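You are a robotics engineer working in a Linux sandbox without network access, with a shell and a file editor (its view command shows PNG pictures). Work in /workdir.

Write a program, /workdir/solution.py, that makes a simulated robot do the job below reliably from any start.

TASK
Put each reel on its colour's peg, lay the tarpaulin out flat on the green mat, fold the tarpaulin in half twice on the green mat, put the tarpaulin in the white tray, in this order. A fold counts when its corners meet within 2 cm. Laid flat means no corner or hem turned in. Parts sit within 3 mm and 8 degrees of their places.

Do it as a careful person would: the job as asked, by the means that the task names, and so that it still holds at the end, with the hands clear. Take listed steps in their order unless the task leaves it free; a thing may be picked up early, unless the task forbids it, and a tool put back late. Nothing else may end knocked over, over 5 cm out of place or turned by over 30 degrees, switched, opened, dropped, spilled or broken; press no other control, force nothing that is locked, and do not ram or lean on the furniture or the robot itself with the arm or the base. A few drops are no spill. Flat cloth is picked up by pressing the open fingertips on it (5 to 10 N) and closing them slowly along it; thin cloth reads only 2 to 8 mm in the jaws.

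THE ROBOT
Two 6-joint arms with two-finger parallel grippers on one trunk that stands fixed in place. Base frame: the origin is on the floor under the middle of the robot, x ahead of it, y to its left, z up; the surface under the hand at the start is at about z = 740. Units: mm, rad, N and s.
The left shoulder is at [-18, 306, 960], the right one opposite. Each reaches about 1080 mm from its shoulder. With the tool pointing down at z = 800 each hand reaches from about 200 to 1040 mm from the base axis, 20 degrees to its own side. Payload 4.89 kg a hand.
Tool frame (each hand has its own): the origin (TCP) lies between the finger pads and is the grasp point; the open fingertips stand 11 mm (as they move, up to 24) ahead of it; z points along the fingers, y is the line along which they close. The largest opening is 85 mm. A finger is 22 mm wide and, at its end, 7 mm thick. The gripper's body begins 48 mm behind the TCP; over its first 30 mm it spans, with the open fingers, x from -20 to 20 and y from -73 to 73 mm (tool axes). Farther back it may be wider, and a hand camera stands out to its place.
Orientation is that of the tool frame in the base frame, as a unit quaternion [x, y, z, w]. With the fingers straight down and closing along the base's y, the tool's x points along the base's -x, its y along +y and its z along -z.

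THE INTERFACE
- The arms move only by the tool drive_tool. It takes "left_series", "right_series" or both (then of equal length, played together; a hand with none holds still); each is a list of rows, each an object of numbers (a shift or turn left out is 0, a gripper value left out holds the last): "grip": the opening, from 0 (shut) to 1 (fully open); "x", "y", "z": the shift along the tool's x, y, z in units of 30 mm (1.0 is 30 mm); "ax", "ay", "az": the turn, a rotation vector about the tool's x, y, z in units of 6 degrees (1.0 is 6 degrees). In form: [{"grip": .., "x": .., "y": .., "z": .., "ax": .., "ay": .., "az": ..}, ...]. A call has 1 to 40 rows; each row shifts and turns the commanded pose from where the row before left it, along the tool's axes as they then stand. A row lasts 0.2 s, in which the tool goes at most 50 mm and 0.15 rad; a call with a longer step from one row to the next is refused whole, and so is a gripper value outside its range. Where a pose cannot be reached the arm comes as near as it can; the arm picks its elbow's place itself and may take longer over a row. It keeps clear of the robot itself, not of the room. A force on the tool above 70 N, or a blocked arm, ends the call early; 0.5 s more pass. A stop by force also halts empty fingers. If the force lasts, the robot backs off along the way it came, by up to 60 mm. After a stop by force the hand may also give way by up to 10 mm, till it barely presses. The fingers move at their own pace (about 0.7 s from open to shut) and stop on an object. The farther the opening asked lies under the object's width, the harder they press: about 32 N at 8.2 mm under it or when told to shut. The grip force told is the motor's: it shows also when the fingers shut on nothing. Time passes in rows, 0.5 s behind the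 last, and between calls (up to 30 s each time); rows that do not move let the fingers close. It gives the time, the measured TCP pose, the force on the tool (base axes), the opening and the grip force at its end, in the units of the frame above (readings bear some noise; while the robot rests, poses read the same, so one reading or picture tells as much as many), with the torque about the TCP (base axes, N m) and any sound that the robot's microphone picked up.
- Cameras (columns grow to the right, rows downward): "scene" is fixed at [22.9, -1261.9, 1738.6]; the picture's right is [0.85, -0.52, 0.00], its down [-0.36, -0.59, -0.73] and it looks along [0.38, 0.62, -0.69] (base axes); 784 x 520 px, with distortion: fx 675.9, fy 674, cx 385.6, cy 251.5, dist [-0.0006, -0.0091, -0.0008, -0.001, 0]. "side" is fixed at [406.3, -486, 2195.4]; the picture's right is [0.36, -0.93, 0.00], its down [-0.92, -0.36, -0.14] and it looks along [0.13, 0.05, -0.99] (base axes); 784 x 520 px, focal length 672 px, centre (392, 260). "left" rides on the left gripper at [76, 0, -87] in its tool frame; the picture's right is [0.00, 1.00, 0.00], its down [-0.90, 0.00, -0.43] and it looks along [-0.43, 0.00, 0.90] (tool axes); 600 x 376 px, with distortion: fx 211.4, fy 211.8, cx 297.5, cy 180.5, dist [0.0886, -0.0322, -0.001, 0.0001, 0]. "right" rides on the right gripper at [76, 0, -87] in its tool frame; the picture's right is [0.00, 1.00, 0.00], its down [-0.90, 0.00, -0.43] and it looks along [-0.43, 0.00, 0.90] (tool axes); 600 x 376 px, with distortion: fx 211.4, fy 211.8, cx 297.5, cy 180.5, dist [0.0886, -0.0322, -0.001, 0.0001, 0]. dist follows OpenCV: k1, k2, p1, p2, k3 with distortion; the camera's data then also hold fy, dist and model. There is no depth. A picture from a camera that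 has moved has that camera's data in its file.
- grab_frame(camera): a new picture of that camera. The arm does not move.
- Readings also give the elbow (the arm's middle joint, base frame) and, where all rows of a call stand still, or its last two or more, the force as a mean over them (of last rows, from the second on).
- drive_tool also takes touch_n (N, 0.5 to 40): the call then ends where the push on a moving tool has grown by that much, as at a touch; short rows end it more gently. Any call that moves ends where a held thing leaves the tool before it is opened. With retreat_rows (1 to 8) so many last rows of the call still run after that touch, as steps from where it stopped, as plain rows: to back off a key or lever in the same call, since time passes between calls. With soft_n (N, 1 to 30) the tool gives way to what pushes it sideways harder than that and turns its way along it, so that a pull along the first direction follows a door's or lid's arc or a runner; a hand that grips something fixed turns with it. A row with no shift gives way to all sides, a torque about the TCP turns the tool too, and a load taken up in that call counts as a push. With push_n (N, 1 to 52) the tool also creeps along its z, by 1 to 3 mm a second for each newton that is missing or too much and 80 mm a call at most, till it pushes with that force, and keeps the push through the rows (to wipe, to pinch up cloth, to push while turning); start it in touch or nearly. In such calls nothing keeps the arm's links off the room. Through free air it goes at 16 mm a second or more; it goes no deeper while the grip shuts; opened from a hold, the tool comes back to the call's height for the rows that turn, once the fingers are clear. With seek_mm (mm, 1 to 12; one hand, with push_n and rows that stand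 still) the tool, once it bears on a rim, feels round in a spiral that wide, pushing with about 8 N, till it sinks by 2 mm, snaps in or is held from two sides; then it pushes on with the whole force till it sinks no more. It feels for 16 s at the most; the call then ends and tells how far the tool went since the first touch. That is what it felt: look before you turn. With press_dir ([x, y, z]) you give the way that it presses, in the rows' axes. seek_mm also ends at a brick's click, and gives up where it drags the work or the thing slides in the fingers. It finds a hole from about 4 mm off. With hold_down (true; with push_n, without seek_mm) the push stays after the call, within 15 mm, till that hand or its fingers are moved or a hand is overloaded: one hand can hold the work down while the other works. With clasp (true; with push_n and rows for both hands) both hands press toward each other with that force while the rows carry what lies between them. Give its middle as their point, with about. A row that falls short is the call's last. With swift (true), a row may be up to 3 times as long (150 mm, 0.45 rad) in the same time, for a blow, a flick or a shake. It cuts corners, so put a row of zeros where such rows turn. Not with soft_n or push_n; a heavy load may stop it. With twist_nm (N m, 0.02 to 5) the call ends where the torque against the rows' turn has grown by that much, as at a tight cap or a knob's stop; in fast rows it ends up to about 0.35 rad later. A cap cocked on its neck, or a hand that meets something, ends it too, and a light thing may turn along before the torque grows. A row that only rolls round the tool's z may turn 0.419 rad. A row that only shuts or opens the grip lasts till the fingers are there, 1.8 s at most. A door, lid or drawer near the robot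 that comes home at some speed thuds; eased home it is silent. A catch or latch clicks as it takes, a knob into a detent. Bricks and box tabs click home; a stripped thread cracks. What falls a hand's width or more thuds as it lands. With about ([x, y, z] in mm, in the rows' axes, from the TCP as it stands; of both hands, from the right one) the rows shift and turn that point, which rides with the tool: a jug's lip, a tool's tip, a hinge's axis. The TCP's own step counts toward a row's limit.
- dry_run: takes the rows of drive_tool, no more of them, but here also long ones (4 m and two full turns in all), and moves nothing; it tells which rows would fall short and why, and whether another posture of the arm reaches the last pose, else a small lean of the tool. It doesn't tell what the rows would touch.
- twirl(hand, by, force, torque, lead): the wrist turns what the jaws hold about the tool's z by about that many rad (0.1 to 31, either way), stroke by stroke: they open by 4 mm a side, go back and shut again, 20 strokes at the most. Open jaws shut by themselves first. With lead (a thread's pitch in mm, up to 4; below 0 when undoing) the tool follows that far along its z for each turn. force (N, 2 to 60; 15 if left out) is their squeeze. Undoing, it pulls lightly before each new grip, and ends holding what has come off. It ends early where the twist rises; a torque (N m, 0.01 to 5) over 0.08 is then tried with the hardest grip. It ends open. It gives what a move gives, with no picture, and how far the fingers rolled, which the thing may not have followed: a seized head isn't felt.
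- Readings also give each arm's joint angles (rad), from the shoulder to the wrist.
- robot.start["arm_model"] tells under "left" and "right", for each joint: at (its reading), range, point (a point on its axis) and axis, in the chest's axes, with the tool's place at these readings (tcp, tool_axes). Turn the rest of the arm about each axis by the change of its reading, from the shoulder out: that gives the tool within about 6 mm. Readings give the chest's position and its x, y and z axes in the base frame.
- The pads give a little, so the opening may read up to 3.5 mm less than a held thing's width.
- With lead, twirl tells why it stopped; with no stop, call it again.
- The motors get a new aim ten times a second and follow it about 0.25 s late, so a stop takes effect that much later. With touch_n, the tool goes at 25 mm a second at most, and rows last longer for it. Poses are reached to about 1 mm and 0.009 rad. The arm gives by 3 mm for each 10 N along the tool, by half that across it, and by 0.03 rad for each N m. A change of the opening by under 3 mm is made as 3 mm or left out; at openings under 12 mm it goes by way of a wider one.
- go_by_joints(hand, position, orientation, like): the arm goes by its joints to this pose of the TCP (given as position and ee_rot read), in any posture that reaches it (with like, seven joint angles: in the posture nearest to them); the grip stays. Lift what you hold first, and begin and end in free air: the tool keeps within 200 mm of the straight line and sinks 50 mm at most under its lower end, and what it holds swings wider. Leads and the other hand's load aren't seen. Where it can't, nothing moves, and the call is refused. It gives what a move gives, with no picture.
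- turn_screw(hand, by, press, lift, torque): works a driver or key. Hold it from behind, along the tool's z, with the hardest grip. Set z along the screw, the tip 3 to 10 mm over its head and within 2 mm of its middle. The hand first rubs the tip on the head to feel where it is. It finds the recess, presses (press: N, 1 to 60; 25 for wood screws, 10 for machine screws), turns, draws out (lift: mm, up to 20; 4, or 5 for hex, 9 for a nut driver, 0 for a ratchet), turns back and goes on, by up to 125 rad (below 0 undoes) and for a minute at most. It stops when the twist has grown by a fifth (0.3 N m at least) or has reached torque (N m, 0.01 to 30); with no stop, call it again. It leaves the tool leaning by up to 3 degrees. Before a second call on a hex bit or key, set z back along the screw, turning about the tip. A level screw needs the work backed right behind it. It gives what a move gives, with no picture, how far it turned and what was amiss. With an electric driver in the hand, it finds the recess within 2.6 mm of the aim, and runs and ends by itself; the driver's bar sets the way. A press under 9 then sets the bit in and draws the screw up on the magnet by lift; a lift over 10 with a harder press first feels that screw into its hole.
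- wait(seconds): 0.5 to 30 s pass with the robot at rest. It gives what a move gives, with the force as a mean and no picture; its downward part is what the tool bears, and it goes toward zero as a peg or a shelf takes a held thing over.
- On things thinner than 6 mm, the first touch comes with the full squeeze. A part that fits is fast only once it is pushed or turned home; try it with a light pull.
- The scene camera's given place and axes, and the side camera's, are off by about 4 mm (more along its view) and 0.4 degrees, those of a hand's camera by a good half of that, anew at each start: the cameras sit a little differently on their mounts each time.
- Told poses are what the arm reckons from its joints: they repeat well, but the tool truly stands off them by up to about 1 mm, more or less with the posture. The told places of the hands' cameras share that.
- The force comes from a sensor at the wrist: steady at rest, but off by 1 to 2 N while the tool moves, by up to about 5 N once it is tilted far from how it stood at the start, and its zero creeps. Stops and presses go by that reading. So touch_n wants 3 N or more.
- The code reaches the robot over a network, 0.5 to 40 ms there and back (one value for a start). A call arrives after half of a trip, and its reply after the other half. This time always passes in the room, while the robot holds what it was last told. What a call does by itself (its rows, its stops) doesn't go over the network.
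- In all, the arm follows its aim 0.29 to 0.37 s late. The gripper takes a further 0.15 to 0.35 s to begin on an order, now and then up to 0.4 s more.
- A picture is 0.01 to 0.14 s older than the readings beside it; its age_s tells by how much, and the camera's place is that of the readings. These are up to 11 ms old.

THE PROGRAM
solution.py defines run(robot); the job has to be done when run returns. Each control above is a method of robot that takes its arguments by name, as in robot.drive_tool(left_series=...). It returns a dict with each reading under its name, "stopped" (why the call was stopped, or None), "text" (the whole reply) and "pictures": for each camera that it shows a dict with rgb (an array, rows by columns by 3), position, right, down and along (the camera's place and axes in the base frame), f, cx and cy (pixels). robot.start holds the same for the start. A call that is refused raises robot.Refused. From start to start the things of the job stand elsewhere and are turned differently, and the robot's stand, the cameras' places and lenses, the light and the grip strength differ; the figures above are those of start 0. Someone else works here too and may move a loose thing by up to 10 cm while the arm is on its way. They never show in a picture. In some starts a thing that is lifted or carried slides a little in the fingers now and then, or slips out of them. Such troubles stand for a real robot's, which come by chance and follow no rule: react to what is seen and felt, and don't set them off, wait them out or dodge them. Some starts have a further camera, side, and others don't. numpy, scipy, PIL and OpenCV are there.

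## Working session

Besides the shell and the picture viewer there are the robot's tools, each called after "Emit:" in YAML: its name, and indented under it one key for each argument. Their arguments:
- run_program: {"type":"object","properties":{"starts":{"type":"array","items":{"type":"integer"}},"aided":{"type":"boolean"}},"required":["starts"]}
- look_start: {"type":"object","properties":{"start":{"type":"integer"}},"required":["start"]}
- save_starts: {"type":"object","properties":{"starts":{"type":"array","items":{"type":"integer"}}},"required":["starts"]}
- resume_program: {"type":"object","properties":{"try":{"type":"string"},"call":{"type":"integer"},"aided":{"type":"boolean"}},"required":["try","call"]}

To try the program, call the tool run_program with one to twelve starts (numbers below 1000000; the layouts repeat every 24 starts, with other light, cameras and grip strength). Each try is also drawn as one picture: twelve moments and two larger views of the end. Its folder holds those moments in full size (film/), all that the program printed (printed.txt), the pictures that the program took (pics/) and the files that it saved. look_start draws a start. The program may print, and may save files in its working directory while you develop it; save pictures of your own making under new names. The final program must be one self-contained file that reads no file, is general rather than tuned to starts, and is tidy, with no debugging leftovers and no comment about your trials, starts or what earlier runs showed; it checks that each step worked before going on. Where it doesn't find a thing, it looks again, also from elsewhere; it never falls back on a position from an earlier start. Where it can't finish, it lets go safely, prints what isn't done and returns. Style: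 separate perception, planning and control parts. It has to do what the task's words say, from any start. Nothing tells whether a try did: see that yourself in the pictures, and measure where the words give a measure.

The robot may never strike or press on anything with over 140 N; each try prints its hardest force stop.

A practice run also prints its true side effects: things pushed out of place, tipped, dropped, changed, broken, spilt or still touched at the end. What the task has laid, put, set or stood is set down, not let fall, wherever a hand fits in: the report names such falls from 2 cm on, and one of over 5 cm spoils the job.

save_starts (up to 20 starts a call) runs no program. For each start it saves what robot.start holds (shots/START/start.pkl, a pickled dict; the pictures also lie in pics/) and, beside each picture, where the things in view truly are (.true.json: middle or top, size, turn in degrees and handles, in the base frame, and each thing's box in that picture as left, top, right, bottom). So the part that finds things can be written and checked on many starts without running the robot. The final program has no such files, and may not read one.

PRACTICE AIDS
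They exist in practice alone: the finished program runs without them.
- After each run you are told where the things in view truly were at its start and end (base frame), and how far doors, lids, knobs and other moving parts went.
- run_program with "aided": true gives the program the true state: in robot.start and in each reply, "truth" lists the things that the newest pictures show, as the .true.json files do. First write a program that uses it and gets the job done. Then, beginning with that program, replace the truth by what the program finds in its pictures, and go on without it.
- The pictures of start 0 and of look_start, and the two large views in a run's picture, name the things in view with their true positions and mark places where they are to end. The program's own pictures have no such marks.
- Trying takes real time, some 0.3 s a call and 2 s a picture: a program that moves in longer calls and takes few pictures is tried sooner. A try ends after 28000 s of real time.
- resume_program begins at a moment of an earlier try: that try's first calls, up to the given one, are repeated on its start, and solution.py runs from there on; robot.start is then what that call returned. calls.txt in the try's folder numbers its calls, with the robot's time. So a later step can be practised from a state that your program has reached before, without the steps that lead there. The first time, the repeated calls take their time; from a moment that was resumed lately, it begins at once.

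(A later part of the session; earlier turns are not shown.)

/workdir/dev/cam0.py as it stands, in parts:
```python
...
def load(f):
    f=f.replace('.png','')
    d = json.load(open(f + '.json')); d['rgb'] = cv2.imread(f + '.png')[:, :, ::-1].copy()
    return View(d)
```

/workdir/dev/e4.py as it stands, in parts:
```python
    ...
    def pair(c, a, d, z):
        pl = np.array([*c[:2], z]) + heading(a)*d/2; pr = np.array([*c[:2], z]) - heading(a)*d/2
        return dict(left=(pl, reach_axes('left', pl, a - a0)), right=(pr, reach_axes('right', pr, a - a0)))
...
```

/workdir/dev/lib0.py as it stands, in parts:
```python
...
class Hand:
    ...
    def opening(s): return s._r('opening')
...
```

View /workdir/dev/o.jpg

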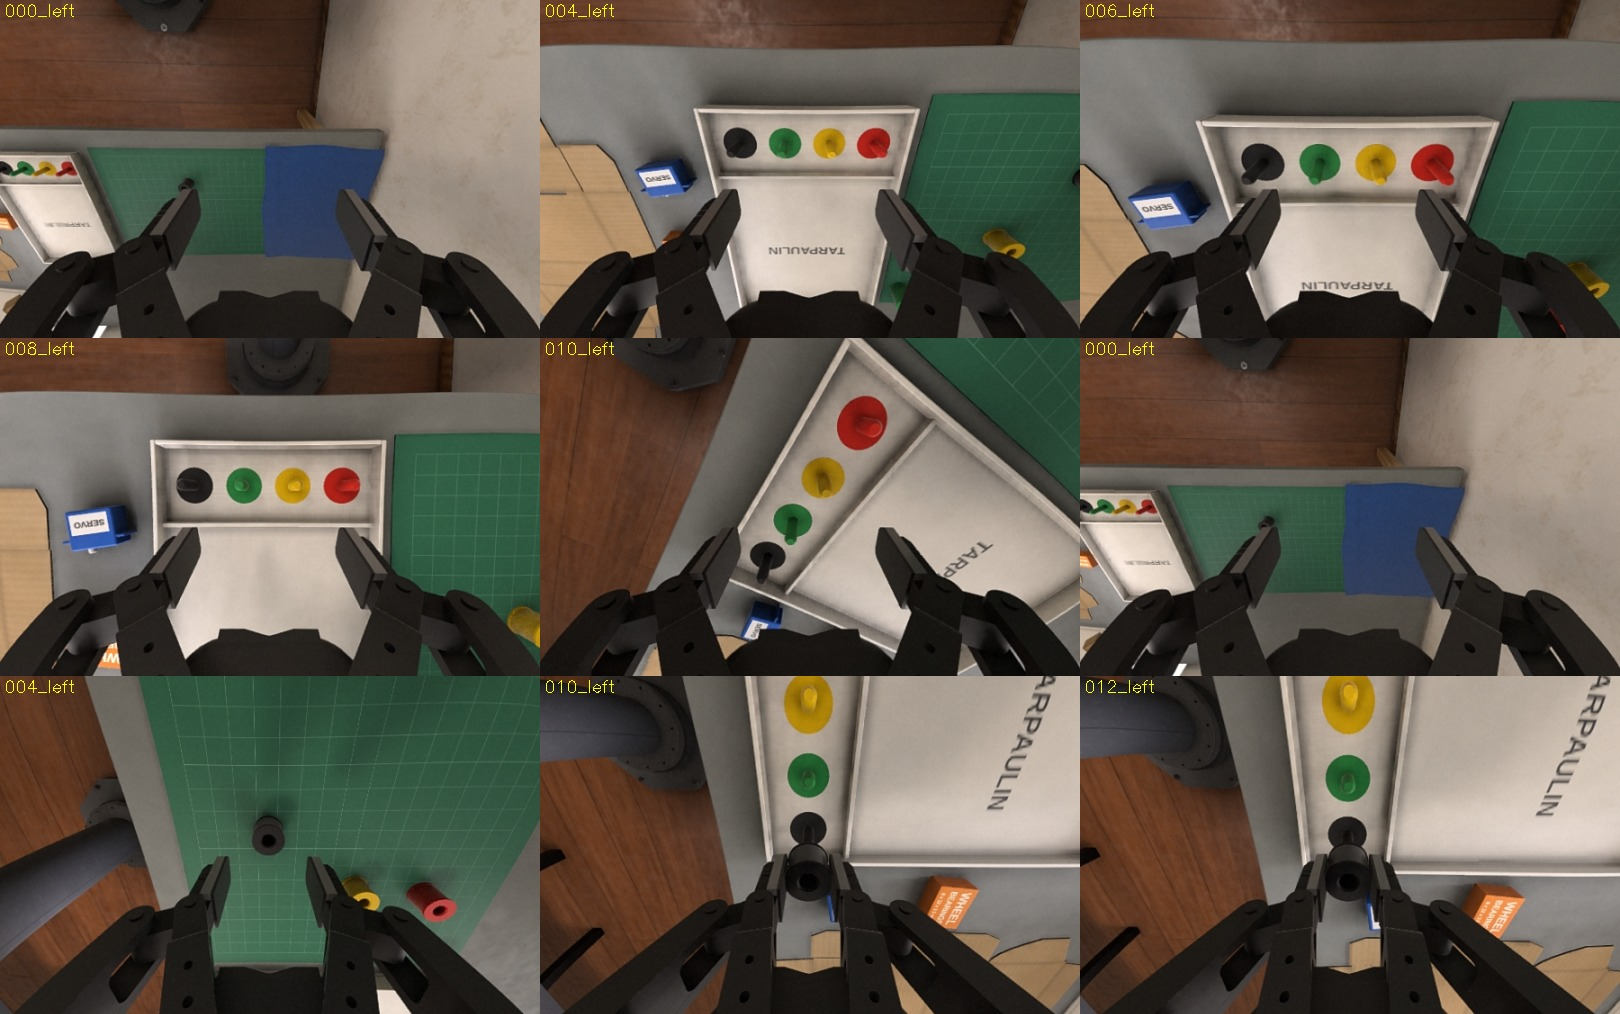

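```bash
mkdir -p /workdir/dev/src; cd /workdir/dev/src; cat > a_head.py <<'EOF'
"""Put the reels on their pegs, then lay out, fold and stow the tarpaulin.

Lengths are in mm, angles in rad, and places in the robot's base frame.
"""
import copy
import itertools
import math
from collections import namedtuple

import cv2
import numpy as np
from scipy.ndimage import gaussian_filter1d
from scipy.optimize import least_squares
from scipy.spatial.transform import Rotation

# The things of the job.
TABLE_Z = 740.0
MAT_Z = TABLE_Z + 2
MAT_SIZE = (330.0, 410.0)
TRAY_FLOOR_Z = TABLE_Z + 5
TRAY_RIM_Z = TABLE_Z + 36
TRAY_SIZE = (330.0, 210.0)
TRAY_WALL = 5.0
PEG_TOP_Z = TABLE_Z + 39
PEG_TO_DIVIDER = 45.0
DISC_RADIUS = 17.9
REEL_RADIUS = 14.5
REEL_HEIGHT = 26.0
TARP_SIZE = (270.0, 360.0)
COLOURS = ('black', 'green', 'yellow', 'red')

# The robot.
HANDS = ('left', 'right')
FULL_OPENING = 85.0
CAMERA_IN_TOOL = np.array([76.0, 0.0, -87.0])


class Failed(Exception):
    """A step did not work."""


# ======================================================================
# Geometry
# ======================================================================

UP = np.array([0.0, 0.0, 1.0])
Pose = namedtuple('Pose', 'p R')


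def length(vector):
    return math.sqrt(vector @ vector)


def unit(vector):
    return vector / length(vector)


def heading(angle):
    return np.array([math.cos(angle), math.sin(angle), 0.0])


def bearing(vector):
    return math.atan2(vector[1], vector[0])


def left_of(vector):
    return np.array([-vector[1], vector[0], 0.0])


def wrap(angle):
    return (angle + math.pi) % (2 * math.pi) - math.pi


def at_height(point, z):
    return np.array([point[0], point[1], z])


def apart(first, second):
    """Distance between two points, seen from above."""
    return math.hypot(first[0] - second[0], first[1] - second[1])


def turn(rotation_vector):
    return cv2.Rodrigues(np.asarray(rotation_vector, float))[0]


def tilt(lean):
    """The rotation that tips downward fingers toward the level vector lean, by its length."""
    return turn(-left_of(lean))


def pointing(yaw, lean=(0.0, 0.0)):
    """Tool axes with the fingers down and the camera behind them, seen along yaw."""
    ahead = heading(yaw)
    return tilt(lean) @ np.column_stack([-ahead, left_of(ahead), -UP])


def yaw_and_lean(axes):
    """The inverse of pointing()."""
    lean = heading(bearing(axes[:, 2])) * math.acos(min(1.0, -axes[2, 2]))
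    return bearing(-tilt(-lean) @ axes[:, 0]), lean


def finger_length(opening):
    """How far the fingertips stand ahead of the TCP at this opening."""
    return math.sqrt(57.5 ** 2 - (opening / 2 - 5.6) ** 2) - 33


def tips_at(point, axes, opening=0.0):
    """The pose that has the middle between the fingertips at point."""
    return Pose(point - axes[:, 2] * finger_length(opening), axes)


def raised(pose, height):
    return Pose(pose.p + height * UP, pose.R)


class Rect:
    """A level rectangle with axes u and v; v points to the left of u."""

    def __init__(self, centre, angle, size):
        self.centre = at_height(centre, 0.0)
        self.angle = angle
        self.size = np.array(size, float)
        self.u = heading(angle)
        self.v = left_of(self.u)

    @classmethod
    def around(cls, points):
        centre, size, degrees = cv2.minAreaRect(np.float32(points[:, :2]))
        return cls(centre, math.radians(degrees), size)

    def at(self, a, b, z=0.0):
        return self.centre + a * self.u + b * self.v + z * UP

    def local(self, points):
        return (points - self.centre) @ np.column_stack([self.u, self.v])

    def corners(self):
        return np.array([self.at(*(self.size / 2 * signs))
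                         for signs in ((-1, -1), (1, -1), (1, 1), (-1, 1))])

    def margin(self, points):
        """How far inside the rectangle the outermost of the points lies."""
        return float(np.min(self.size / 2 - np.abs(self.local(points))))

    def grown(self, margin):
        return Rect(self.centre, self.angle, self.size + 2 * margin)

    def facing(self, direction):
        """The same rectangle, with u along the side that is nearest to direction."""
        quarters = round(wrap(bearing(direction) - self.angle) / (math.pi / 2))
        size = self.size[::-1] if quarters % 2 else self.size
        return Rect(self.centre, self.angle + quarters * math.pi / 2, size)

    def toward(self, other, shift, rotation):
        """The rectangle moved by these shares of the way to other."""
        return Rect(self.centre + shift * (other.centre - self.centre),
                    self.angle + rotation * (other.angle - self.angle), self.size)


EOF
cat > b_perception.py <<'EOF'
# ======================================================================
# Perception
# ======================================================================

Blob = namedtuple('Blob', 'centre area outline surround')
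Tray = namedtuple('Tray', 'outline bay')
Sheet = namedtuple('Sheet', 'rect corners outline fill')


class View:
    """One picture with the geometry of its camera."""

    def __init__(self, camera, picture):
        self.rgb = np.asarray(picture['rgb'], np.float32) / 255
        self.position = np.array(picture['position'], float)
        self.axes = np.array([picture['right'], picture['down'], picture['along']], float)
        self.matrix = np.array([[picture['f'], 0, picture['cx']],
                                [0, picture.get('fy', picture['f']), picture['cy']],
                                [0, 0, 1]], float)
        self.distortion = np.array(picture.get('dist', np.zeros(5)), float)
        self.finger_slope = 0.12 if camera in HANDS else math.inf
        hsv = cv2.cvtColor(self.rgb[::4, ::4], cv2.COLOR_RGB2HSV)
        mat = hsv[(abs(hsv[..., 0] - 147) < 30) & (hsv[..., 1] > 0.3), 2]
        self.mat_brightness = float(np.percentile(mat, 65)) if len(mat) > 400 else 0.31

    def remounted(self, mount):
        """This view with its camera shifted (mm) and turned (mrad) along its own axes."""
        view = copy.copy(self)
        view.position = self.position + mount[:3] @ self.axes
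        view.axes = turn(mount[3:] / 1000) @ self.axes
        return view

    def project(self, points):
        """Pixels of the points, and whether each is in the picture and clear of the fingers."""
        local = (points - self.position) @ self.axes.T
        depth = np.maximum(local[..., 2], 1e-3)
        x, y = np.clip(local[..., 0] / depth, -2, 2), np.clip(local[..., 1] / depth, -2, 2)
        k1, k2, p1, p2, k3 = self.distortion
        r2 = x * x + y * y
        radial = 1 + r2 * (k1 + r2 * (k2 + r2 * k3))
        bent = np.stack([x * radial + 2 * p1 * x * y + p2 * (r2 + 2 * x * x),
                         y * radial + 2 * p2 * x * y + p1 * (r2 + 2 * y * y)], -1)
        pixels = bent * self.matrix.diagonal()[:2] + self.matrix[:2, 2]
        inside = np.all((pixels > 1) & (pixels < np.array(self.rgb.shape[1::-1]) - 2), -1)
        return pixels, inside & (r2 < 2.4) & (y < self.finger_slope)

    def sample(self, points):
        """Colours at a grid of points, and whether each point is seen."""
        pixels, seen = self.project(points)
        colours = cv2.remap(self.rgb, np.float32(pixels), None, cv2.INTER_CUBIC)
        return np.clip(colours, 1e-3, 1), seen

    def on_plane(self, pixels, z):
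        flat = cv2.undistortPointsIter(np.float64(pixels).reshape(-1, 1, 2), self.matrix, self.distortion,
                                       None, None, (cv2.TERM_CRITERIA_COUNT, 20, 0)).reshape(-1, 2)
        rays = np.column_stack([flat, np.ones(len(flat))]) @ self.axes
        return self.position + rays * ((z - self.position[2]) / rays[:, 2])[:, None]


class TopView:
    """A view laid out on a level plane, in cells of step mm."""

    def __init__(self, view, area, z, step=1.0):
        a, b = (np.arange(-half, half, step) for half in area.size / 2)
        self.step = step
        self.points = area.at(a[:, None, None], b[None, :, None], z)
        colours, self.seen = view.sample(self.points)
        self.rgb = cv2.GaussianBlur(colours, (0, 0), 0.8) / view.mat_brightness

    def mask(self, colour):
        red, green, blue = np.moveaxis(self.rgb, -1, 0)
        bright = self.rgb.max(-1)
        saturation = 1 - self.rgb.min(-1) / bright
        greenness = (green - np.maximum(red, blue)) / bright
        if colour == 'mat':
            found = (greenness > 0.1) & (green - red > 0.25 * bright)
        elif colour == 'green':
            mat = self.mask('mat')
            limit = np.median(greenness[mat]) + 0.1 if mat.mean() > 0.15 else 0.33
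            found = (greenness > min(limit, 0.42)) & (bright > 0.45)
        elif colour == 'blue':
            found = (blue - green > 0.11 * bright) & (blue - red > 0.2 * bright) & (bright < 2.2)
        elif colour == 'red':
            found = red - np.maximum(green, blue) > 0.5 * bright
        elif colour == 'yellow':
            found = (np.minimum(red, green) - blue > 0.42 * bright) & (red > 0.85 * green)
        elif colour == 'black':
            found = (bright < 0.68) & (saturation < 0.33)
        else:
            found = (bright > 1.7) & (saturation < 0.3)
        return found & self.seen

    def blobs(self, mask, least_area, gap=3.0, speck=3.0):
        """The patches of mask, largest first, with gaps closed and specks removed."""
        mask = np.uint8(mask)
        for operation, size in ((cv2.MORPH_CLOSE, gap), (cv2.MORPH_OPEN, speck)):
            mask = cv2.morphologyEx(mask, operation, self._disc(size))
        found = []
        for contour in cv2.findContours(mask, cv2.RETR_EXTERNAL, cv2.CHAIN_APPROX_NONE)[0]:
            if cv2.contourArea(contour) * self.step ** 2 < least_area:
                continue
            inside = cv2.drawContours(np.zeros_like(mask), [contour], 0, 1, -1)
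            ring = (cv2.dilate(inside, self._disc(14)) > cv2.dilate(inside, self._disc(6))) & self.seen
            found.append(Blob(centre=self.points[inside > 0].mean(0),
                              area=inside.sum() * self.step ** 2,
                              outline=self.points[contour[:, 0, 1], contour[:, 0, 0]],
                              surround=np.median(self.rgb[ring].min(-1)) if ring.any() else 0.0))
        return sorted(found, key=lambda blob: -blob.area)

    def _disc(self, diameter):
        cells = 2 * int(diameter / self.step / 2) + 1
        return cv2.getStructuringElement(cv2.MORPH_ELLIPSE, (cells, cells))


def find_mat(views):
    """The mat, with v pointing to the end at which the tarpaulin lies, and the tarpaulin's middle."""
    tops = [TopView(view, Rect((600, 0), 0.0, (1400, 2200)), MAT_Z, 3.0) for view in views]
    green = tops[0].blobs(np.any([top.mask('mat') for top in tops], 0), 50000, gap=15, speck=30)
    blue = tops[0].blobs(np.any([top.mask('blue') for top in tops], 0), 15000, speck=15)
    if not green or not blue:
        return None
    seen = Rect.around(green[0].outline)
    tarp = min(blue, key=lambda blob: apart(blob.centre, seen.centre) / blob.area).centre
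    seen = seen.facing(-left_of(tarp - seen.centre))
    return Rect(seen.at(0, (MAT_SIZE[1] - seen.size[1]) / 2), seen.angle, MAT_SIZE), tarp


def round_patches(view, area, colour, z):
    """Patches of this colour that have about the size of a reel or of a peg's disc."""
    top = TopView(view, area, z, 1.5)
    patches = top.blobs(top.mask(colour), 350, gap=7, speck=8)
    return [patch for patch in patches if patch.area < 2400 and Rect.around(patch.outline).size.max() < 75]


def find_pegs(view, area):
    """Rough places of the pegs: the patch of each colour that has the whitest surroundings."""
    pegs = {}
    for colour in COLOURS:
        patches = round_patches(view, area, colour, TRAY_FLOOR_Z + 4)
        best = max(patches, key=lambda patch: patch.surround, default=None)
        if best is None or best.surround < 1.1:
            return None
        pegs[colour] = best.centre
    places = np.array(list(pegs.values()))
    row = np.sort(Rect.around(places).size)
    return pegs if row[0] < 20 and row[1] < TRAY_SIZE[1] else None


def find_reel(view, area, colour, pegs):
    """Rough place of the reel of this colour, if it is seen off the pegs."""
    patches = [patch for patch in round_patches(view, area, colour, MAT_Z + REEL_HEIGHT / 2)
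               if apart(patch.centre, pegs[colour]) > 25]
    best = max(patches, key=lambda patch: patch.area / Rect.around(patch.outline).size.max() ** 2, default=None)
    return None if best is None else best.centre


def find_circle(view, guess, radius):
    """Centre and rim pixels of a level circle that lies within a few mm of guess, or None."""
    angles = np.linspace(0, 2 * math.pi, 72, endpoint=False)
    spokes = np.array([heading(angle) for angle in angles])
    centre = guess
    for slack in (6.0, 2.5):
        radii = np.arange(radius - slack, radius + slack, 0.1)
        points = centre + spokes[:, None] * radii[None, :, None]
        colours, seen = view.sample(points)
        edges = np.linalg.norm(gaussian_filter1d(colours, 6, axis=1, order=1, mode='nearest'), axis=-1)
        rim = points[np.arange(len(angles)), edges.argmax(1)][seen.all(1)]
        if len(rim) < 50:
            return None
        fit = least_squares(lambda c, rim=rim: np.linalg.norm(rim[:, :2] - c[:2], axis=1) - c[2],
                            [*centre[:2], radius], loss='cauchy', f_scale=0.3)
        centre = at_height(fit.x, guess[2])
    on_rim = abs(fit.fun) < 0.7
    if on_rim.sum() < 42 or abs(fit.x[2] - radius) > 1.3:
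        return None
    return centre, view.project(rim[on_rim])[0]


def find_round_top(view, guess, colour, radius, reach):
    """Like find_circle, for a round face of this colour within reach of guess."""
    patches = round_patches(view, Rect(guess, 0.0, (2 * reach + 60,) * 2), colour, guess[2])
    patch = min(patches, key=lambda patch: apart(patch.centre, guess), default=None)
    if patch is None or apart(patch.centre, guess) > reach:
        return None
    return find_circle(view, patch.centre, radius)


def fit_mount(sightings):
    """The camera's error on its mount that makes views of the same discs agree, and the discs' places.

    Each sighting is (view, colour, rough centre, rim pixels).
    """
    rough = {colour: centre[:2] for _, colour, centre, _ in sightings}
    colours = list(rough)

    def misfit(x):
        centres = dict(zip(colours, x[7:].reshape(-1, 2)))
        rims = [np.linalg.norm(view.remounted(x[:6]).on_plane(pixels, TRAY_FLOOR_Z)[:, :2] - centres[colour], axis=1)
                - x[6] for view, colour, _, pixels in sightings]
        return np.concatenate(rims + [x[:3] / 2, x[3:6] / 4])

    x = least_squares(misfit, np.concatenate([np.zeros(6), [DISC_RADIUS], *rough.values()])).x
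    return x[:6], {colour: at_height(centre, TRAY_FLOOR_Z) for colour, centre in zip(colours, x[7:].reshape(-1, 2))}


def reel_is_seated(view, peg, colour):
    """Whether, seen from aslant, the reel shows beyond its disc just as far as a seated one does."""
    away = unit(at_height(peg - view.position, 0.0))
    slope = apart(peg, view.position) / (view.position[2] - TRAY_FLOOR_Z - REEL_HEIGHT)
    shares = []
    for height in (REEL_HEIGHT, REEL_HEIGHT + 14 / slope):
        far_side = Rect(peg + away * (REEL_RADIUS - 5), bearing(away), (4, 12))
        shares.append(TopView(view, far_side, TRAY_FLOOR_Z + height).mask(colour).mean())
    return shares[0] > 0.5 > shares[1]


def find_tray(view, pegs):
    """The tray's outline, with u pointing away from the pegs, and the bay for the tarpaulin."""
    middle = np.mean(list(pegs.values()), 0)
    top = TopView(view, Rect(middle, 0.0, (700, 700)), TRAY_RIM_Z, 1.5)
    for patch in top.blobs(top.mask('white'), 30000, gap=9, speck=0):
        outline = Rect.around(patch.outline)
        outline = outline.facing(outline.centre - middle)
        if outline.margin(middle) > 0 and np.all(abs(outline.size - TRAY_SIZE) < 25):
            near = outline.local(middle)[0] + PEG_TO_DIVIDER
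            far = TRAY_SIZE[0] / 2 - TRAY_WALL
            return Tray(outline, Rect(outline.at((near + far) / 2, 0), outline.angle,
                                      (far - near, TRAY_SIZE[1] - 2 * TRAY_WALL)))
    return None


def find_sheet(view, expected, z):
    """The tarpaulin near the expected rectangle, with its axes named as those of that rectangle."""
    top = TopView(view, expected.grown(170), z)
    patches = top.blobs(top.mask('blue'), 6000, gap=5, speck=0)
    if not patches:
        return None
    outline = patches[0].outline
    rect = Rect.around(outline).facing(expected.u)
    local = rect.local(outline)
    corners = []
    for signs in ((-1, -1), (1, -1), (1, 1), (-1, 1)):
        outward = local @ signs
        corners.append(outline[outward > outward.max() - 1].mean(0))
    corners = np.array(corners)
    along_u = (corners[1] + corners[2] - corners[0] - corners[3]) / 2
    along_v = (corners[2] + corners[3] - corners[0] - corners[1]) / 2
    rect = Rect(corners.mean(0), bearing(along_u - left_of(along_v)), (length(along_u), length(along_v)))
    return Sheet(rect, corners, outline, patches[0].area / rect.size.prod())


EOF
cd /workdir; cat > dev/t6.py <<'EOF'
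import sys,pickle,json,glob,time
exec(open('dev/src/a_head.py').read()+open('dev/src/b_perception.py').read())
np.set_printoptions(precision=1,suppress=True,linewidth=200)
for i in range(24):
    s=pickle.load(open(f'shots/{i}/start.pkl','rb'))
    T={}
    for f in glob.glob(f'shots/{i}/pics/*true.json'):
        for t in json.load(open(f))['things']: T.setdefault(t['name'],t)
    out=[]
    for cams in (['scene','left','right'],['scene'],['left','right']):
        t=time.time()
        r=find_mat([View(c,s['pictures'][c]) for c in cams])
        out+=[None] if r is None else [(r[0].centre-T['green mat']['top'])[:2],round(math.degrees(wrap(r[0].angle))-T['green mat']['yaw']-90,1),r[0].local(r[1]).round()]
    print(i,*out,round(time.time()-t,1))
EOF
python3 dev/t6.py
```

```text
0 [-5.3 -4.8] 0.0 [ 76. 333.] [-11.3   4.2] 0.0 [ 86. 331.] None 0.2
1 [-4.9 -7.1] 0.7 [-27. 338.] [-6.5 -2. ] 0.0 [-28. 334.] None 0.2
2 [-6. -4.] 0.0 [-38. 333.] [-6.  2.] 0.0 [-35. 331.] [-73.5  -4. ] 0.0 [-40. 301.] 0.2
3 [-4.5 -4. ] 0.0 [-39. 352.] [-4.5  8. ] 0.0 [-37. 348.] [-66.  -4.] 0.0 [-21. 333.] 0.2
4 [  0.4 -13.7] -0.6 [ -9. 316.] [  3.4 -13.8] -0.6 [-10. 316.] [-63.  -3.] 0.0 [-64. 313.] 0.2
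5 [-11.5 -12. ] 0.0 [ -0. 325.] [-11.5 -12. ] 0.0 [  1. 323.] [-71.5  -6. ] 0.0 [-31. 312.] 0.2
6 [-0.5 -4. ] 0.0 [  2. 320.] [ 1. -1.] 0.0 [  3. 318.] None 0.2
7 [-3.5 -8. ] 0.0 [ 33. 337.] [-3.5  1. ] 0.0 [ 36. 330.] [-96.5  -8. ] 0.0 [ 18. 266.] 0.2
8 [-4.5 -6. ] 0.0 [-43. 335.] [-6. -3.] 0.0 [-51. 336.] [-1.5 -6. ] 0.0 [-12. 334.] 0.2
9 [ 1.5 -6. ] 0.0 [-48. 322.] [1.5 0. ] 0.0 [-44. 317.] [-25.5  -6. ] 0.0 [-27. 321.] 0.2
10 [-1.5 -5. ] 0.0 [  6. 333.] [ 1.5 -2. ] 0.0 [  6. 333.] [-61.5  -5. ] 0.0 [ -0. 326.] 0.2
11 [  0.5 -16. ] 0.0 [ 49. 334.] [5. 2.] 0.0 [ 50. 317.] [-101.5  -16. ] 0.0 [ 20. 329.] 0.2
12 [ 0. -7.] 0.0 [-52. 311.] [ 3. -1.] 0.0 [-43. 305.] [-87.  -7.] 0.0 [-62. 286.] 0.2
13 [ 0.5 -8. ] 0.0 [ 19. 319.] [ 3.5 -8. ] 0.0 [ 22. 316.] [-58.  -2.] 0.0 [ -6. 310.] 0.2
14 [  0. -12.] 0.0 [-47. 335.] [ 0. -9.] 0.0 [-44. 328.] [  0. -12.] 0.0 [-50. 335.] 0.2
15 [ -0. -16.] 0.0 [ 12. 319.] [  4.5 -16. ] 0.0 [ 15. 310.] [-62.5  -5.1] -0.6 [  2. 323.] 0.2
16 [-4.7 -3. ] 0.6 [ -2. 355.] [-4.7 -3. ] 0.6 [  0. 359.] [-94.5  -3. ] 0.0 [ -3. 335.] 0.2
17 [ 0.5 -3. ] 0.0 [-11. 301.] [ 5. -3.] 0.0 [-11. 301.] [-46.  -3.] 0.0 [-12. 298.] 0.2
18 [-1.5 -9. ] 0.0 [ 54. 309.] [ 0. -9.] 0.0 [ 57. 306.] [-76.5  -3. ] 0.0 [ 22. 320.] 0.2
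19 [-3. -6.] 0.0 [  2. 337.] [-3.  9.] 0.0 [  3. 332.] [-4.5 -6. ] 0.0 [ -0. 320.] 0.2
20 [-16.5 -14. ] 0.0 [ -4. 343.] [-15.1  -4.1] 0.6 [ -2. 333.] [-69. -14.] 0.0 [ -9. 331.] 0.2
21 [-3. -8.] 0.0 [-54. 312.] [ 1.5 -8. ] 0.0 [-48. 310.] [-82.5  -5. ] 0.0 [-47. 297.] 0.2
22 [-10.  -8.] 0.0 [ 30. 340.] [-10.  -5.] 0.0 [ 30. 338.] [-22.  -8.] 0.0 [-80. 332.] 0.2
23 [-10.  -7.] 0.0 [ 15. 349.] [-10.  -1.] 0.0 [ 17. 346.] None 0.2
```

```bash
cd /workdir/dev/src; cat > c_planning.py <<'EOF'
# ======================================================================
# Planning
# ======================================================================

REEL_OPENING = 50.0
REEL_GRIP = 21.0
REEL_RELEASE = 38.0
REEL_CARRY_Z = PEG_TOP_Z + 10 + REEL_HEIGHT / 2
SLIDE_OPENING = 68.0
FOLD_OPENINGS = (50.0, 55.0)
FOLD_INSET = 22.0
FOLD_BIAS = 0.0
LAY_LEAN = 0.5
LAY_HEIGHT = 7.0
CARRY_OPENING = 45.0
CARRY_INSET = 26.0
CARRY_HEIGHT = 25.0
CARRY_LEAN = 0.5

ReelPlan = namedtuple('ReelPlan', 'hand yaw pick_axes place_axes')
SlidePlan = namedtuple('SlidePlan', 'hand poses result')
PinchPlan = namedtuple('PinchPlan', 'spots axes opening direction track result')


class Arm:
    """The inverse kinematics of one arm, elbow up, as spheres that cover its links."""

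    UPPER_ARM, FOREARM, WRIST_OFFSET, WRIST, TOOL = 425.0, 392.0, 134.0, 100.0, 242.0
    STRETCH = 803.0
    ROLL = 2.85
    RADII = np.array([65, 65, 50, 48, 62, 60, 60, 45, 38, 38, 28])

    def __init__(self, hand, start):
        self.base = np.array(start['arm_model'][hand]['point'][0]) + start['chest position']
        self.side = 1 if hand == 'left' else -1

    def facing(self, pose):
        """The bearing of the arm's plane."""
        wrist = pose.p - self.TOOL * pose.R[:, 2] - self.base
        return bearing(wrist) + self.side * math.asin(min(1.0, self.WRIST_OFFSET / math.hypot(*wrist[:2])))

    def links(self, pose, reserve=0.0):
        """Centres of the spheres, or None where the arm cannot take the pose."""
        x, y, z = pose.R.T
        ahead = heading(self.facing(pose))
        outward = self.side * left_of(ahead)
        wrist_axis = unit((z @ ahead) * UP - z[2] * ahead)
        wrist = pose.p - self.TOOL * z
        bend = wrist - self.WRIST * wrist_axis
        end = bend + self.WRIST_OFFSET * outward
        span = length(end - self.base)
        if not 200 < span < self.STRETCH - reserve or x @ wrist_axis > -math.cos(self.ROLL):
            return None
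        slope = math.atan2(end[2] - self.base[2], (end - self.base) @ ahead) + math.acos(
            (span ** 2 + self.UPPER_ARM ** 2 - self.FOREARM ** 2) / (2 * span * self.UPPER_ARM))
        elbow = self.base + self.UPPER_ARM * (math.cos(slope) * ahead + math.sin(slope) * UP)
        return np.array([elbow - 138 * outward, elbow, (2 * elbow + end) / 3, (elbow + 2 * end) / 3, end, bend, wrist,
                         pose.p - 150 * z, pose.p - 75 * z + 35 * y, pose.p - 75 * z - 35 * y,
                         pose.p + pose.R @ CAMERA_IN_TOOL])


class Workspace:
    """Where the arms may be: in reach, clear of each other, and short of whatever is behind the tarpaulin."""

    def __init__(self, start, mat, tarp):
        self.arms = {hand: Arm(hand, start) for hand in HANDS}
        self.mat = mat
        self.limit = mat.local(tarp)[1] + 100

    def hands_near(self, point):
        return sorted(HANDS, key=lambda hand: apart(self.arms[hand].base, point))

    def fits(self, hand, poses, reserve=0.0):
        for pose in poses:
            links = self.arms[hand].links(pose, reserve)
            if links is None or np.max(self.mat.local(links)[:, 1] + Arm.RADII) > self.limit - reserve:
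                return False
        return True

    def gap(self, poses):
        """The room between the two arms at {hand: pose}."""
        left, right = (self.arms[hand].links(poses[hand], -13) for hand in HANDS)
        if left is None or right is None:
            return math.inf
        return np.min(np.linalg.norm(left[:, None] - right, axis=-1) - Arm.RADII[:, None] - Arm.RADII)

    def routes(self, starts, goals):
        """Straight ways between poses, {hand: poses}, on which no wrist rolls through its stop."""
        ends = {}
        for hand, goal in goals.items():
            ends[hand] = []
            for pose in (starts[hand], goal):
                yaw, lean = yaw_and_lean(pose.R)
                facing = self.arms[hand].facing(pose)
                ends[hand].append(np.array([*pose.p, facing + wrap(yaw - facing), *lean]))
        parts = max(math.ceil(max(length(b[:3] - a[:3]) / 120, length(b[3:] - a[3:]) / 0.42, 1))
                    for a, b in ends.values())
        return {hand: [Pose(x[:3], pointing(x[3], x[4:])) for x in np.linspace(a, b, parts + 1)[1:]]
                for hand, (a, b) in ends.items()}

    def parking(self, hand, now, other, other_poses):
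        """A drawn-in pose, as near to the present one as leaves the other arm room."""
        base = self.arms[hand].base
        options = []
        for swing in np.arange(-0.9, 1.0, 0.15):
            angle = bearing(now.p - base) + swing
            pose = Pose(at_height(base + 410 * heading(angle), TABLE_Z + 300), pointing(angle))
            if abs(angle) < 1.2 and self.fits(hand, [pose]):
                room = min(self.gap({hand: pose, other: theirs}) for theirs in other_poses)
                options.append((min(room, 130) - 20 * abs(swing), pose))
        return max(options, key=lambda option: option[0])[1] if options else now

    def look_pose(self, hand, point, height, yaw, ahead=0.0):
        """A pose with the camera at this height over point, leaning out as far as the reach demands."""
        outward = heading(bearing(point - self.arms[hand].base))
        for lean in np.arange(0, 0.62, 0.05):
            axes = pointing(yaw, lean * outward)
            pose = Pose(point - axes @ (CAMERA_IN_TOOL + [-ahead, 0, height]), axes)
            if self.fits(hand, [pose], reserve=5):
                return pose
        return None


def reel_pose(centre, axes):
    """The pose in which the pads hold the upper part of an upright reel with this centre."""
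    return Pose(centre + 3 * UP - 13 * axes[:, 2], axes)


def camera_over(point, pose):
    """The pose shifted level so that its camera is over point."""
    return Pose(at_height(point - pose.R @ CAMERA_IN_TOOL, pose.p[2]), pose.R)


def plan_reel(space, hands, reel, peg, others, tray):
    """The hand and the tool's axes for taking the reel and for setting it on its peg."""
    def usable(hand, place, axes):
        high = reel_pose(at_height(place, REEL_CARRY_Z), axes)
        low = reel_pose(at_height(place, MAT_Z + REEL_HEIGHT / 2), axes)
        return space.fits(hand, [low, high, camera_over(place, high)], reserve=5)

    def finger_room(yaw):
        fingers = [reel + side * (REEL_OPENING / 2 + 6) * left_of(heading(yaw)) for side in (-1, 1)]
        return min([apart(finger, other) - REEL_RADIUS for finger in fingers for other in others]
                   + [abs(tray.outline.margin(finger)) for finger in fingers] + [40])

    along_row = [tray.outline.angle + side * math.pi / 2 + slant
                 for slant in (0, 0.3, -0.3, 0.6, -0.6) for side in (-1, 1)]
    for lean, hand in itertools.product((0.0, 0.17, 0.34), hands):
        def axes(yaw, lean=lean):
            return pointing(yaw, lean * heading(yaw))
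        place = next((yaw for yaw in along_row if usable(hand, peg, axes(yaw))), None)
        if place is None:
            continue
        picks = [place + change for change in np.linspace(-math.pi, math.pi, 25)]
        picks = [yaw for yaw in picks if finger_room(yaw) > 14 and usable(hand, reel, axes(yaw))]
        if picks:
            pick = max(picks, key=lambda yaw, place=place: finger_room(yaw) - 4 * abs(yaw - place))
            return ReelPlan(hand, pick, axes(pick), axes(place))
    return None


def plan_slide(space, now, goal):
    """How to press on the sheet and slide it to goal, drawing it rather than pushing it."""
    clear = space.limit - length(now.size) / 2 - 60
    excess = max(0.0, space.mat.local(now.centre)[1] - clear)
    stages = []
    via = Rect(now.centre - excess * space.mat.v, now.angle, now.size)
    if excess > 0:
        via.centre = space.mat.at(25, clear)
        stages += [now.toward(via, share, 0) for share in (0, 0.5)]
    stages += [via.toward(goal, share, min(1.0, share / 0.8)) for share in np.linspace(0, 1, 11)]

    def draw(spot):
        return sum((stage.at(*spot) - stage.centre) @ (after.centre - stage.centre)
                   for stage, after in zip(stages, stages[1:])) - 30 * length(spot)

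    spots = [(now.size / 2 - 45) * shares for shares in itertools.product(np.linspace(-1, 1, 5), repeat=2)]
    for spot in sorted(spots, key=draw, reverse=True):
        for hand, quarter in itertools.product(space.hands_near(now.centre), (1, 3, 0, 2)):
            poses = [tips_at(stage.at(*spot, MAT_Z + 2), pointing(stage.angle + quarter * math.pi / 2), SLIDE_OPENING)
                     for stage in stages]
            if space.fits(hand, poses, reserve=5):
                return SlidePlan(hand, poses, goal)
    return None


def track_poses(spot, axes, direction, track):
    """Poses of shut fingers along a track of (advance, height, lean), the fingertips trailing."""
    return [tips_at(spot + advance * direction + height * UP, tilt(-lean * direction) @ axes)
            for advance, height, lean in track]


def fold_line(corners, folds_done):
    """The two places to pinch, so that the corners meet when the sheet hangs from them."""
    first, second = (corners[0] + corners[3]) / 2, (corners[1] + corners[2]) / 2
    if folds_done:
        middle, across = first, corners[3] - corners[0]
    else:
        middle, across = (first + second) / 2, (corners[3] - corners[0] + corners[2] - corners[1]) / 2
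    along = heading(bearing(across) - math.pi / 2 + (0 if folds_done else FOLD_BIAS))
    return [at_height(middle + along * ((end - middle) @ along + inset), MAT_Z + 1 + folds_done)
            for end, inset in ((first, FOLD_INSET), (second, -FOLD_INSET))], length(across) / 2


def hang_and_lay(hang, end):
    """The track that lifts a sheet till it hangs, and draws it flat with a shallow touchdown."""
    landing = [(0, hang + 12), (18, hang + 2), (62, hang - 16), (98, hang - 40), (98 + hang - 40, LAY_HEIGHT)]
    start = end - landing[-1][0]
    return [(0, hang / 2, 0), (0, hang + 12, LAY_LEAN / 2)] + [(start + s, height, LAY_LEAN) for s, height in landing]


def plan_fold(space, corners, folds_done, reserve=0.0):
    """Two hands pinch the ends of the fold, lift the sheet and lay its halves down together."""
    spots, half = fold_line(corners, folds_done)
    opening = FOLD_OPENINGS[folds_done]
    along = unit(spots[1] - spots[0])
    middle = (spots[0] + spots[1]) / 2
    weak = space.arms[space.hands_near(middle)[1]]
    directions = sorted((left_of(along), -left_of(along)), key=lambda way: way @ (middle - weak.base))
    left_first = apart(spots[0], weak.base) < apart(spots[1], weak.base)
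    spots = dict(zip(HANDS, spots if left_first == (weak.side > 0) else spots[::-1]))
    for direction, share in itertools.product(directions, (0.65, 0.85, 1.05)):
        track = hang_and_lay(half - opening / 2, share * half - opening / 2)
        result = Rect(middle + (share - 0.5) * half * direction, bearing(direction),
                      (half, apart(*spots.values()) + 2 * FOLD_INSET))
        if space.mat.margin(result.corners()) < 6 + reserve / 2:
            continue
        options = {hand: _fold_holds(space, hand, spot, unit(middle - spot), direction, track, reserve)
                   for hand, spot in spots.items()}
        pairs = sorted(itertools.product(*options.values()), key=lambda pair: pair[0][0] + pair[1][0])
        for left, right in pairs:
            if all(space.gap(dict(zip(HANDS, poses))) > 12 + reserve / 2 for poses in zip(left[2], right[2])):
                return PinchPlan(spots, dict(zip(HANDS, (left[1], right[1]))), opening, direction, track, result)
    return None


def _fold_holds(space, hand, spot, inward, direction, track, reserve):
    """The ways (cost, axes, poses) in which one hand can follow the track, leaning along the fold."""
    holds = []
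    for flip, lean in itertools.product((0, 1), np.arange(-0.3, 0.41, 0.1)):
        axes = pointing(bearing(inward) + flip * math.pi, lean * inward)
        poses = track_poses(spot, axes, direction, [track[2], (0, 0, 0), track[1], track[-1]])
        if space.fits(hand, poses, reserve):
            holds.append((lean ** 2 + 0.03 * flip, axes, poses))
    return holds


def place_for_fold(space, now, folds_done, near):
    """The place on the mat, nearest to near, from which both hands can fold the sheet."""
    places = []
    for quarter in range(-2, 2):
        angle = space.mat.angle + quarter * math.pi / 2
        rotation = wrap(angle - now.angle)
        for a, b in itertools.product(range(-60, 61, 20), range(-100, 101, 20)):
            place = Rect(space.mat.at(a, b), now.angle + rotation, now.size)
            if space.mat.margin(place.corners()) > 9 and abs(rotation) < 2.2:
                places.append((apart(place.centre, near) + 60 * abs(rotation) + 5 * rotation, place))
    for _, place in sorted(places, key=lambda option: option[0]):
        if plan_fold(space, place.corners(), folds_done, reserve=12) and plan_slide(space, now, place):
            return place
    return None


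def place_for_stowing(space, now, tray):
    """The place on the mat beside the tray's bay, with the last crease toward it."""
    toward = tray.bay.facing(tray.bay.centre - space.mat.centre)
    room = space.mat.size / 2 - now.size[::-1] / 2 - 15
    centre = space.mat.at(*np.clip(space.mat.local(tray.bay.centre), -room, room))
    return Rect(centre, now.angle + wrap(toward.angle - now.angle), now.size)


def plan_stowing(space, sheet, tray):
    """One hand pinches the last crease and draws the sheet over the tray's rim into the bay."""
    rect = sheet.rect
    crease = np.max(rect.local(sheet.outline)[abs(rect.local(sheet.outline)[:, 1]) < 12, 0])
    spot = rect.at(crease - CARRY_INSET, 0, MAT_Z + 4)
    bay = tray.bay.facing(rect.u)
    way = bay.at(rect.size[0] / 2 - CARRY_INSET, 0) - at_height(spot, 0)
    direction, end = unit(way), length(way)
    high = TRAY_RIM_Z + CARRY_HEIGHT - spot[2]
    track = [(15, high, 0), (end - 70, high, CARRY_LEAN), (end, LAY_HEIGHT + 3, CARRY_LEAN)]
    for lean, hand, side in itertools.product((0.0, 0.2), space.hands_near(bay.centre), (1, -1)):
        yaw = rect.angle + side * math.pi / 2
        axes = pointing(yaw, lean * heading(yaw))
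        if space.fits(hand, track_poses(spot, axes, direction, [(0, 0, 0)] + track), reserve=5):
            return PinchPlan({hand: spot}, {hand: axes}, CARRY_OPENING, direction, track,
                             Rect(bay.centre, rect.angle, rect.size))
    return None


EOF
cat > d_control.py <<'EOF'
# ======================================================================
# Control
# ======================================================================

PINCH_FORCE = 7.0
SLIDE_FORCE = 5.0
CLOSING_ROWS = 6
RELEASE_OPENING = 26.0
UNPINCH = False


def rows_along(starts, paths, step):
    """Rows for drive_tool that take the hands through their poses together, at most step mm a row."""
    rows = {hand: [] for hand in paths}
    now = dict(starts)
    for goals in zip(*paths.values()):
        goals = dict(zip(paths, goals))
        spins = {hand: Rotation.from_matrix(now[hand].R.T @ goal.R).as_rotvec() for hand, goal in goals.items()}
        count = max(math.ceil(max(length(goal.p - now[hand].p) / step, length(spins[hand]) / 0.141, 1))
                    for hand, goal in goals.items())
        for hand, goal in goals.items():
            axes, shift, spin = now[hand].R, (goal.p - now[hand].p) / count, spins[hand] / count
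            for _ in range(count):
                values = [*(axes.T @ shift / 30), *(np.degrees(spin) / 6)]
                rows[hand].append(dict(zip(('x', 'y', 'z', 'ax', 'ay', 'az'), map(float, values))))
                axes = axes @ turn(spin)
        now = goals
    return rows


class Rig:
    """The robot's hands and cameras."""

    def __init__(self, robot):
        self.robot = robot
        self.readings = dict(robot.start)
        self.mounts = {}
        self.space = None

    def pose(self, hand):
        return Pose(np.array(self.readings[f'{hand}_position'], float),
                    Rotation.from_quat(self.readings[f'{hand}_ee_rot']).as_matrix())

    def opening(self, hand):
        return self.readings[f'{hand}_opening']

    def tips(self, hand):
        pose = self.pose(hand)
        return pose.p + pose.R[:, 2] * finger_length(self.opening(hand))

    def view(self, camera):
        reply = self.robot.grab_frame(camera=camera)
        self.readings.update(reply)
        return View(camera, reply['pictures'][camera]).remounted(self.mounts.get(camera, np.zeros(6)))

    def drive(self, rows, **options):
        """Play the rows; returns why they were stopped, or None."""
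        for first in range(0, len(next(iter(rows.values()))), 40):
            series = {f'{hand}_series': part[first:first + 40] for hand, part in rows.items()}
            self.readings.update(self.robot.drive_tool(**series, **options))
            if self.readings['stopped']:
                return self.readings['stopped']
        return None

    def follow(self, paths, step=40.0, opening=None, **options):
        rows = rows_along({hand: self.pose(hand) for hand in paths}, paths, step)
        if opening is not None:
            for part in rows.values():
                part[0]['grip'] = opening / FULL_OPENING
        return self.drive(rows, **options)

    def hold_still(self, hands, rows, **options):
        return self.drive({hand: [{'x': 0.0} for _ in range(rows)] for hand in hands}, **options)

    def grip(self, hands, opening, **options):
        return self.drive({hand: [{'grip': opening / FULL_OPENING}] for hand in hands}, **options)

    def rise(self, hands, opening=None):
        """Straight up till the fingertips are clear of everything on the table."""
        heights = {hand: max(0.0, PEG_TOP_Z + 25 - self.tips(hand)[2]) for hand in hands}
        if max(heights.values()) > 8:
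            self.follow({hand: [raised(self.pose(hand), heights[hand])] for hand in hands}, 25, opening)

    def travel(self, goals, opening=None):
        """Go through free air to {hand: pose}, with the other arm out of the way."""
        routes = self.space.routes({hand: self.pose(hand) for hand in goals}, goals)
        if len(goals) == 1:
            self.make_room(*next(iter(routes.items())))
        elif min(self.space.gap(dict(zip(routes, poses))) for poses in zip(*routes.values())) < 5:
            for hand in goals:
                self.park(hand, [self.pose(other_hand(hand))])
            routes = self.space.routes({hand: self.pose(hand) for hand in goals}, goals)
        stopped = self.follow(routes, opening=opening)
        if not stopped and self.miss(goals) > 4:
            stopped = self.follow({hand: [goal] for hand, goal in goals.items()})
        if stopped or self.miss(goals) > 4:
            raise Failed(stopped or 'a hand did not get to its place')

    def miss(self, goals):
        return max(length(self.pose(hand).p - goal.p) for hand, goal in goals.items())

    def make_room(self, hand, poses):
        """Park the other arm if it is near these poses of hand."""
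        other = other_hand(hand)
        idle = self.pose(other)
        if min(self.space.gap({hand: pose, other: idle}) for pose in poses) < 50 or idle.p[2] < TABLE_Z + 220:
            self.park(other, poses + [self.pose(hand)])

    def park(self, hand, other_poses):
        self.rise([hand])
        now = self.pose(hand)
        goal = self.space.parking(hand, now, other_hand(hand), other_poses)
        self.follow(self.space.routes({hand: now}, {hand: goal}), opening=FULL_OPENING)

    def look(self, hands, point, height, yaw, ahead=0.0):
        """A picture of point from above, by the first of the hands that gets there, or None."""
        for hand in hands:
            pose = self.space.look_pose(hand, point, height, yaw, ahead)
            if pose:
                self.rise(HANDS)
                self.travel({hand: pose}, FULL_OPENING)
                return self.view(hand)
        return None

    def press(self, poses, opening, force):
        """Set the open fingertips on the cloth at {hand: pose} and press."""
        self.travel({hand: raised(pose, 62) for hand, pose in poses.items()}, opening)
        if self.follow({hand: [raised(pose, 5)] for hand, pose in poses.items()}, 20):
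            raise Failed('a hand met something on its way down to the tarpaulin')
        self.hold_still(poses, 3, push_n=force)

    def slide(self, plan):
        self.make_room(plan.hand, plan.poses)
        self.press({plan.hand: plan.poses[0]}, SLIDE_OPENING, SLIDE_FORCE)
        level = self.pose(plan.hand).p[2]
        path = [Pose(at_height(pose.p, level), pose.R) for pose in plan.poses[1:]]
        self.follow({plan.hand: path}, 16, push_n=SLIDE_FORCE)
        self.rise([plan.hand])

    def pinch(self, plan):
        """Gather the cloth between the fingers; returns whether every hand holds it."""
        self.press({hand: raised(tips_at(spot, plan.axes[hand], plan.opening), 11 * abs(plan.axes[hand][2, 0]))
                    for hand, spot in plan.spots.items()}, plan.opening, PINCH_FORCE)
        openings = np.linspace(plan.opening, 0, CLOSING_ROWS + 1)[1:]
        rows = [{'grip': float(opening / FULL_OPENING), 'x': 0.001} for opening in openings] + [{'x': 0.0}] * 3
        self.drive({hand: rows for hand in plan.spots}, push_n=PINCH_FORCE)
        return self.holds_cloth(plan.spots)

    def holds_cloth(self, hands):
        return all(self.opening(hand) > 1.2 for hand in hands)

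    def unpinch(self, plan):
        """Spread the gathered cloth out again and let go of it."""
        rows = [{'grip': float(opening / FULL_OPENING), 'x': 0.001}
                for opening in np.linspace(0, plan.opening, 6)[1:]] + [{'x': 0.0}] * 3
        self.drive({hand: rows for hand in plan.spots}, push_n=SLIDE_FORCE)
        self.rise(plan.spots)

    def lay(self, plan):
        """Carry the pinched cloth along the plan's track, and let it slip out of the fingers at its end."""
        middle = np.mean(list(plan.spots.values()), 0)
        paths = {}
        for hand, spot in plan.spots.items():
            spot = at_height(self.tips(hand), spot[2])
            slack = unit(middle - spot) if len(plan.spots) > 1 else 0.0
            paths[hand] = track_poses(spot + slack, self.pose(hand).R, plan.direction, plan.track)
        stopped = self.follow(paths, 18)
        if stopped or not self.holds_cloth(paths):
            raise Failed(stopped or 'the tarpaulin slipped out of the fingers')
        if UNPINCH and len(paths) == 1:
            self.hold_still(paths, 3, push_n=SLIDE_FORCE)
            return self.unpinch(plan)
        self.grip(paths, RELEASE_OPENING)
        self.follow({hand: [Pose(path[-1].p - 70 * path[-1].R[:, 2], path[-1].R)] for hand, path in paths.items()}, 15)

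    def take_reel(self, hand, pose):
        """Come down on the reel, grip it and lift it; returns whether it is held."""
        self.travel({hand: raised(pose, REEL_CARRY_Z - MAT_Z - REEL_HEIGHT / 2)}, REEL_OPENING)
        if not self.follow({hand: [pose]}, 12, touch_n=8):
            self.grip([hand], REEL_GRIP)
        if not self.holds_reel(hand):
            self.grip([hand], REEL_OPENING)
        self.follow({hand: [raised(pose, REEL_CARRY_Z - MAT_Z - REEL_HEIGHT / 2)]}, 20)
        return self.holds_reel(hand)

    def holds_reel(self, hand):
        return abs(self.opening(hand) - (2 * REEL_RADIUS - 1.5)) < 4

    def seat_reel(self, hand, pose):
        """Lower the reel over the peg, feeling for it if need be; returns whether it went all the way down."""
        above = Pose(at_height(pose.p, self.pose(hand).p[2]), pose.R)
        self.travel({hand: above})
        self.follow({hand: [above]})
        self.follow({hand: [raised(pose, -3)]}, 5, touch_n=4)
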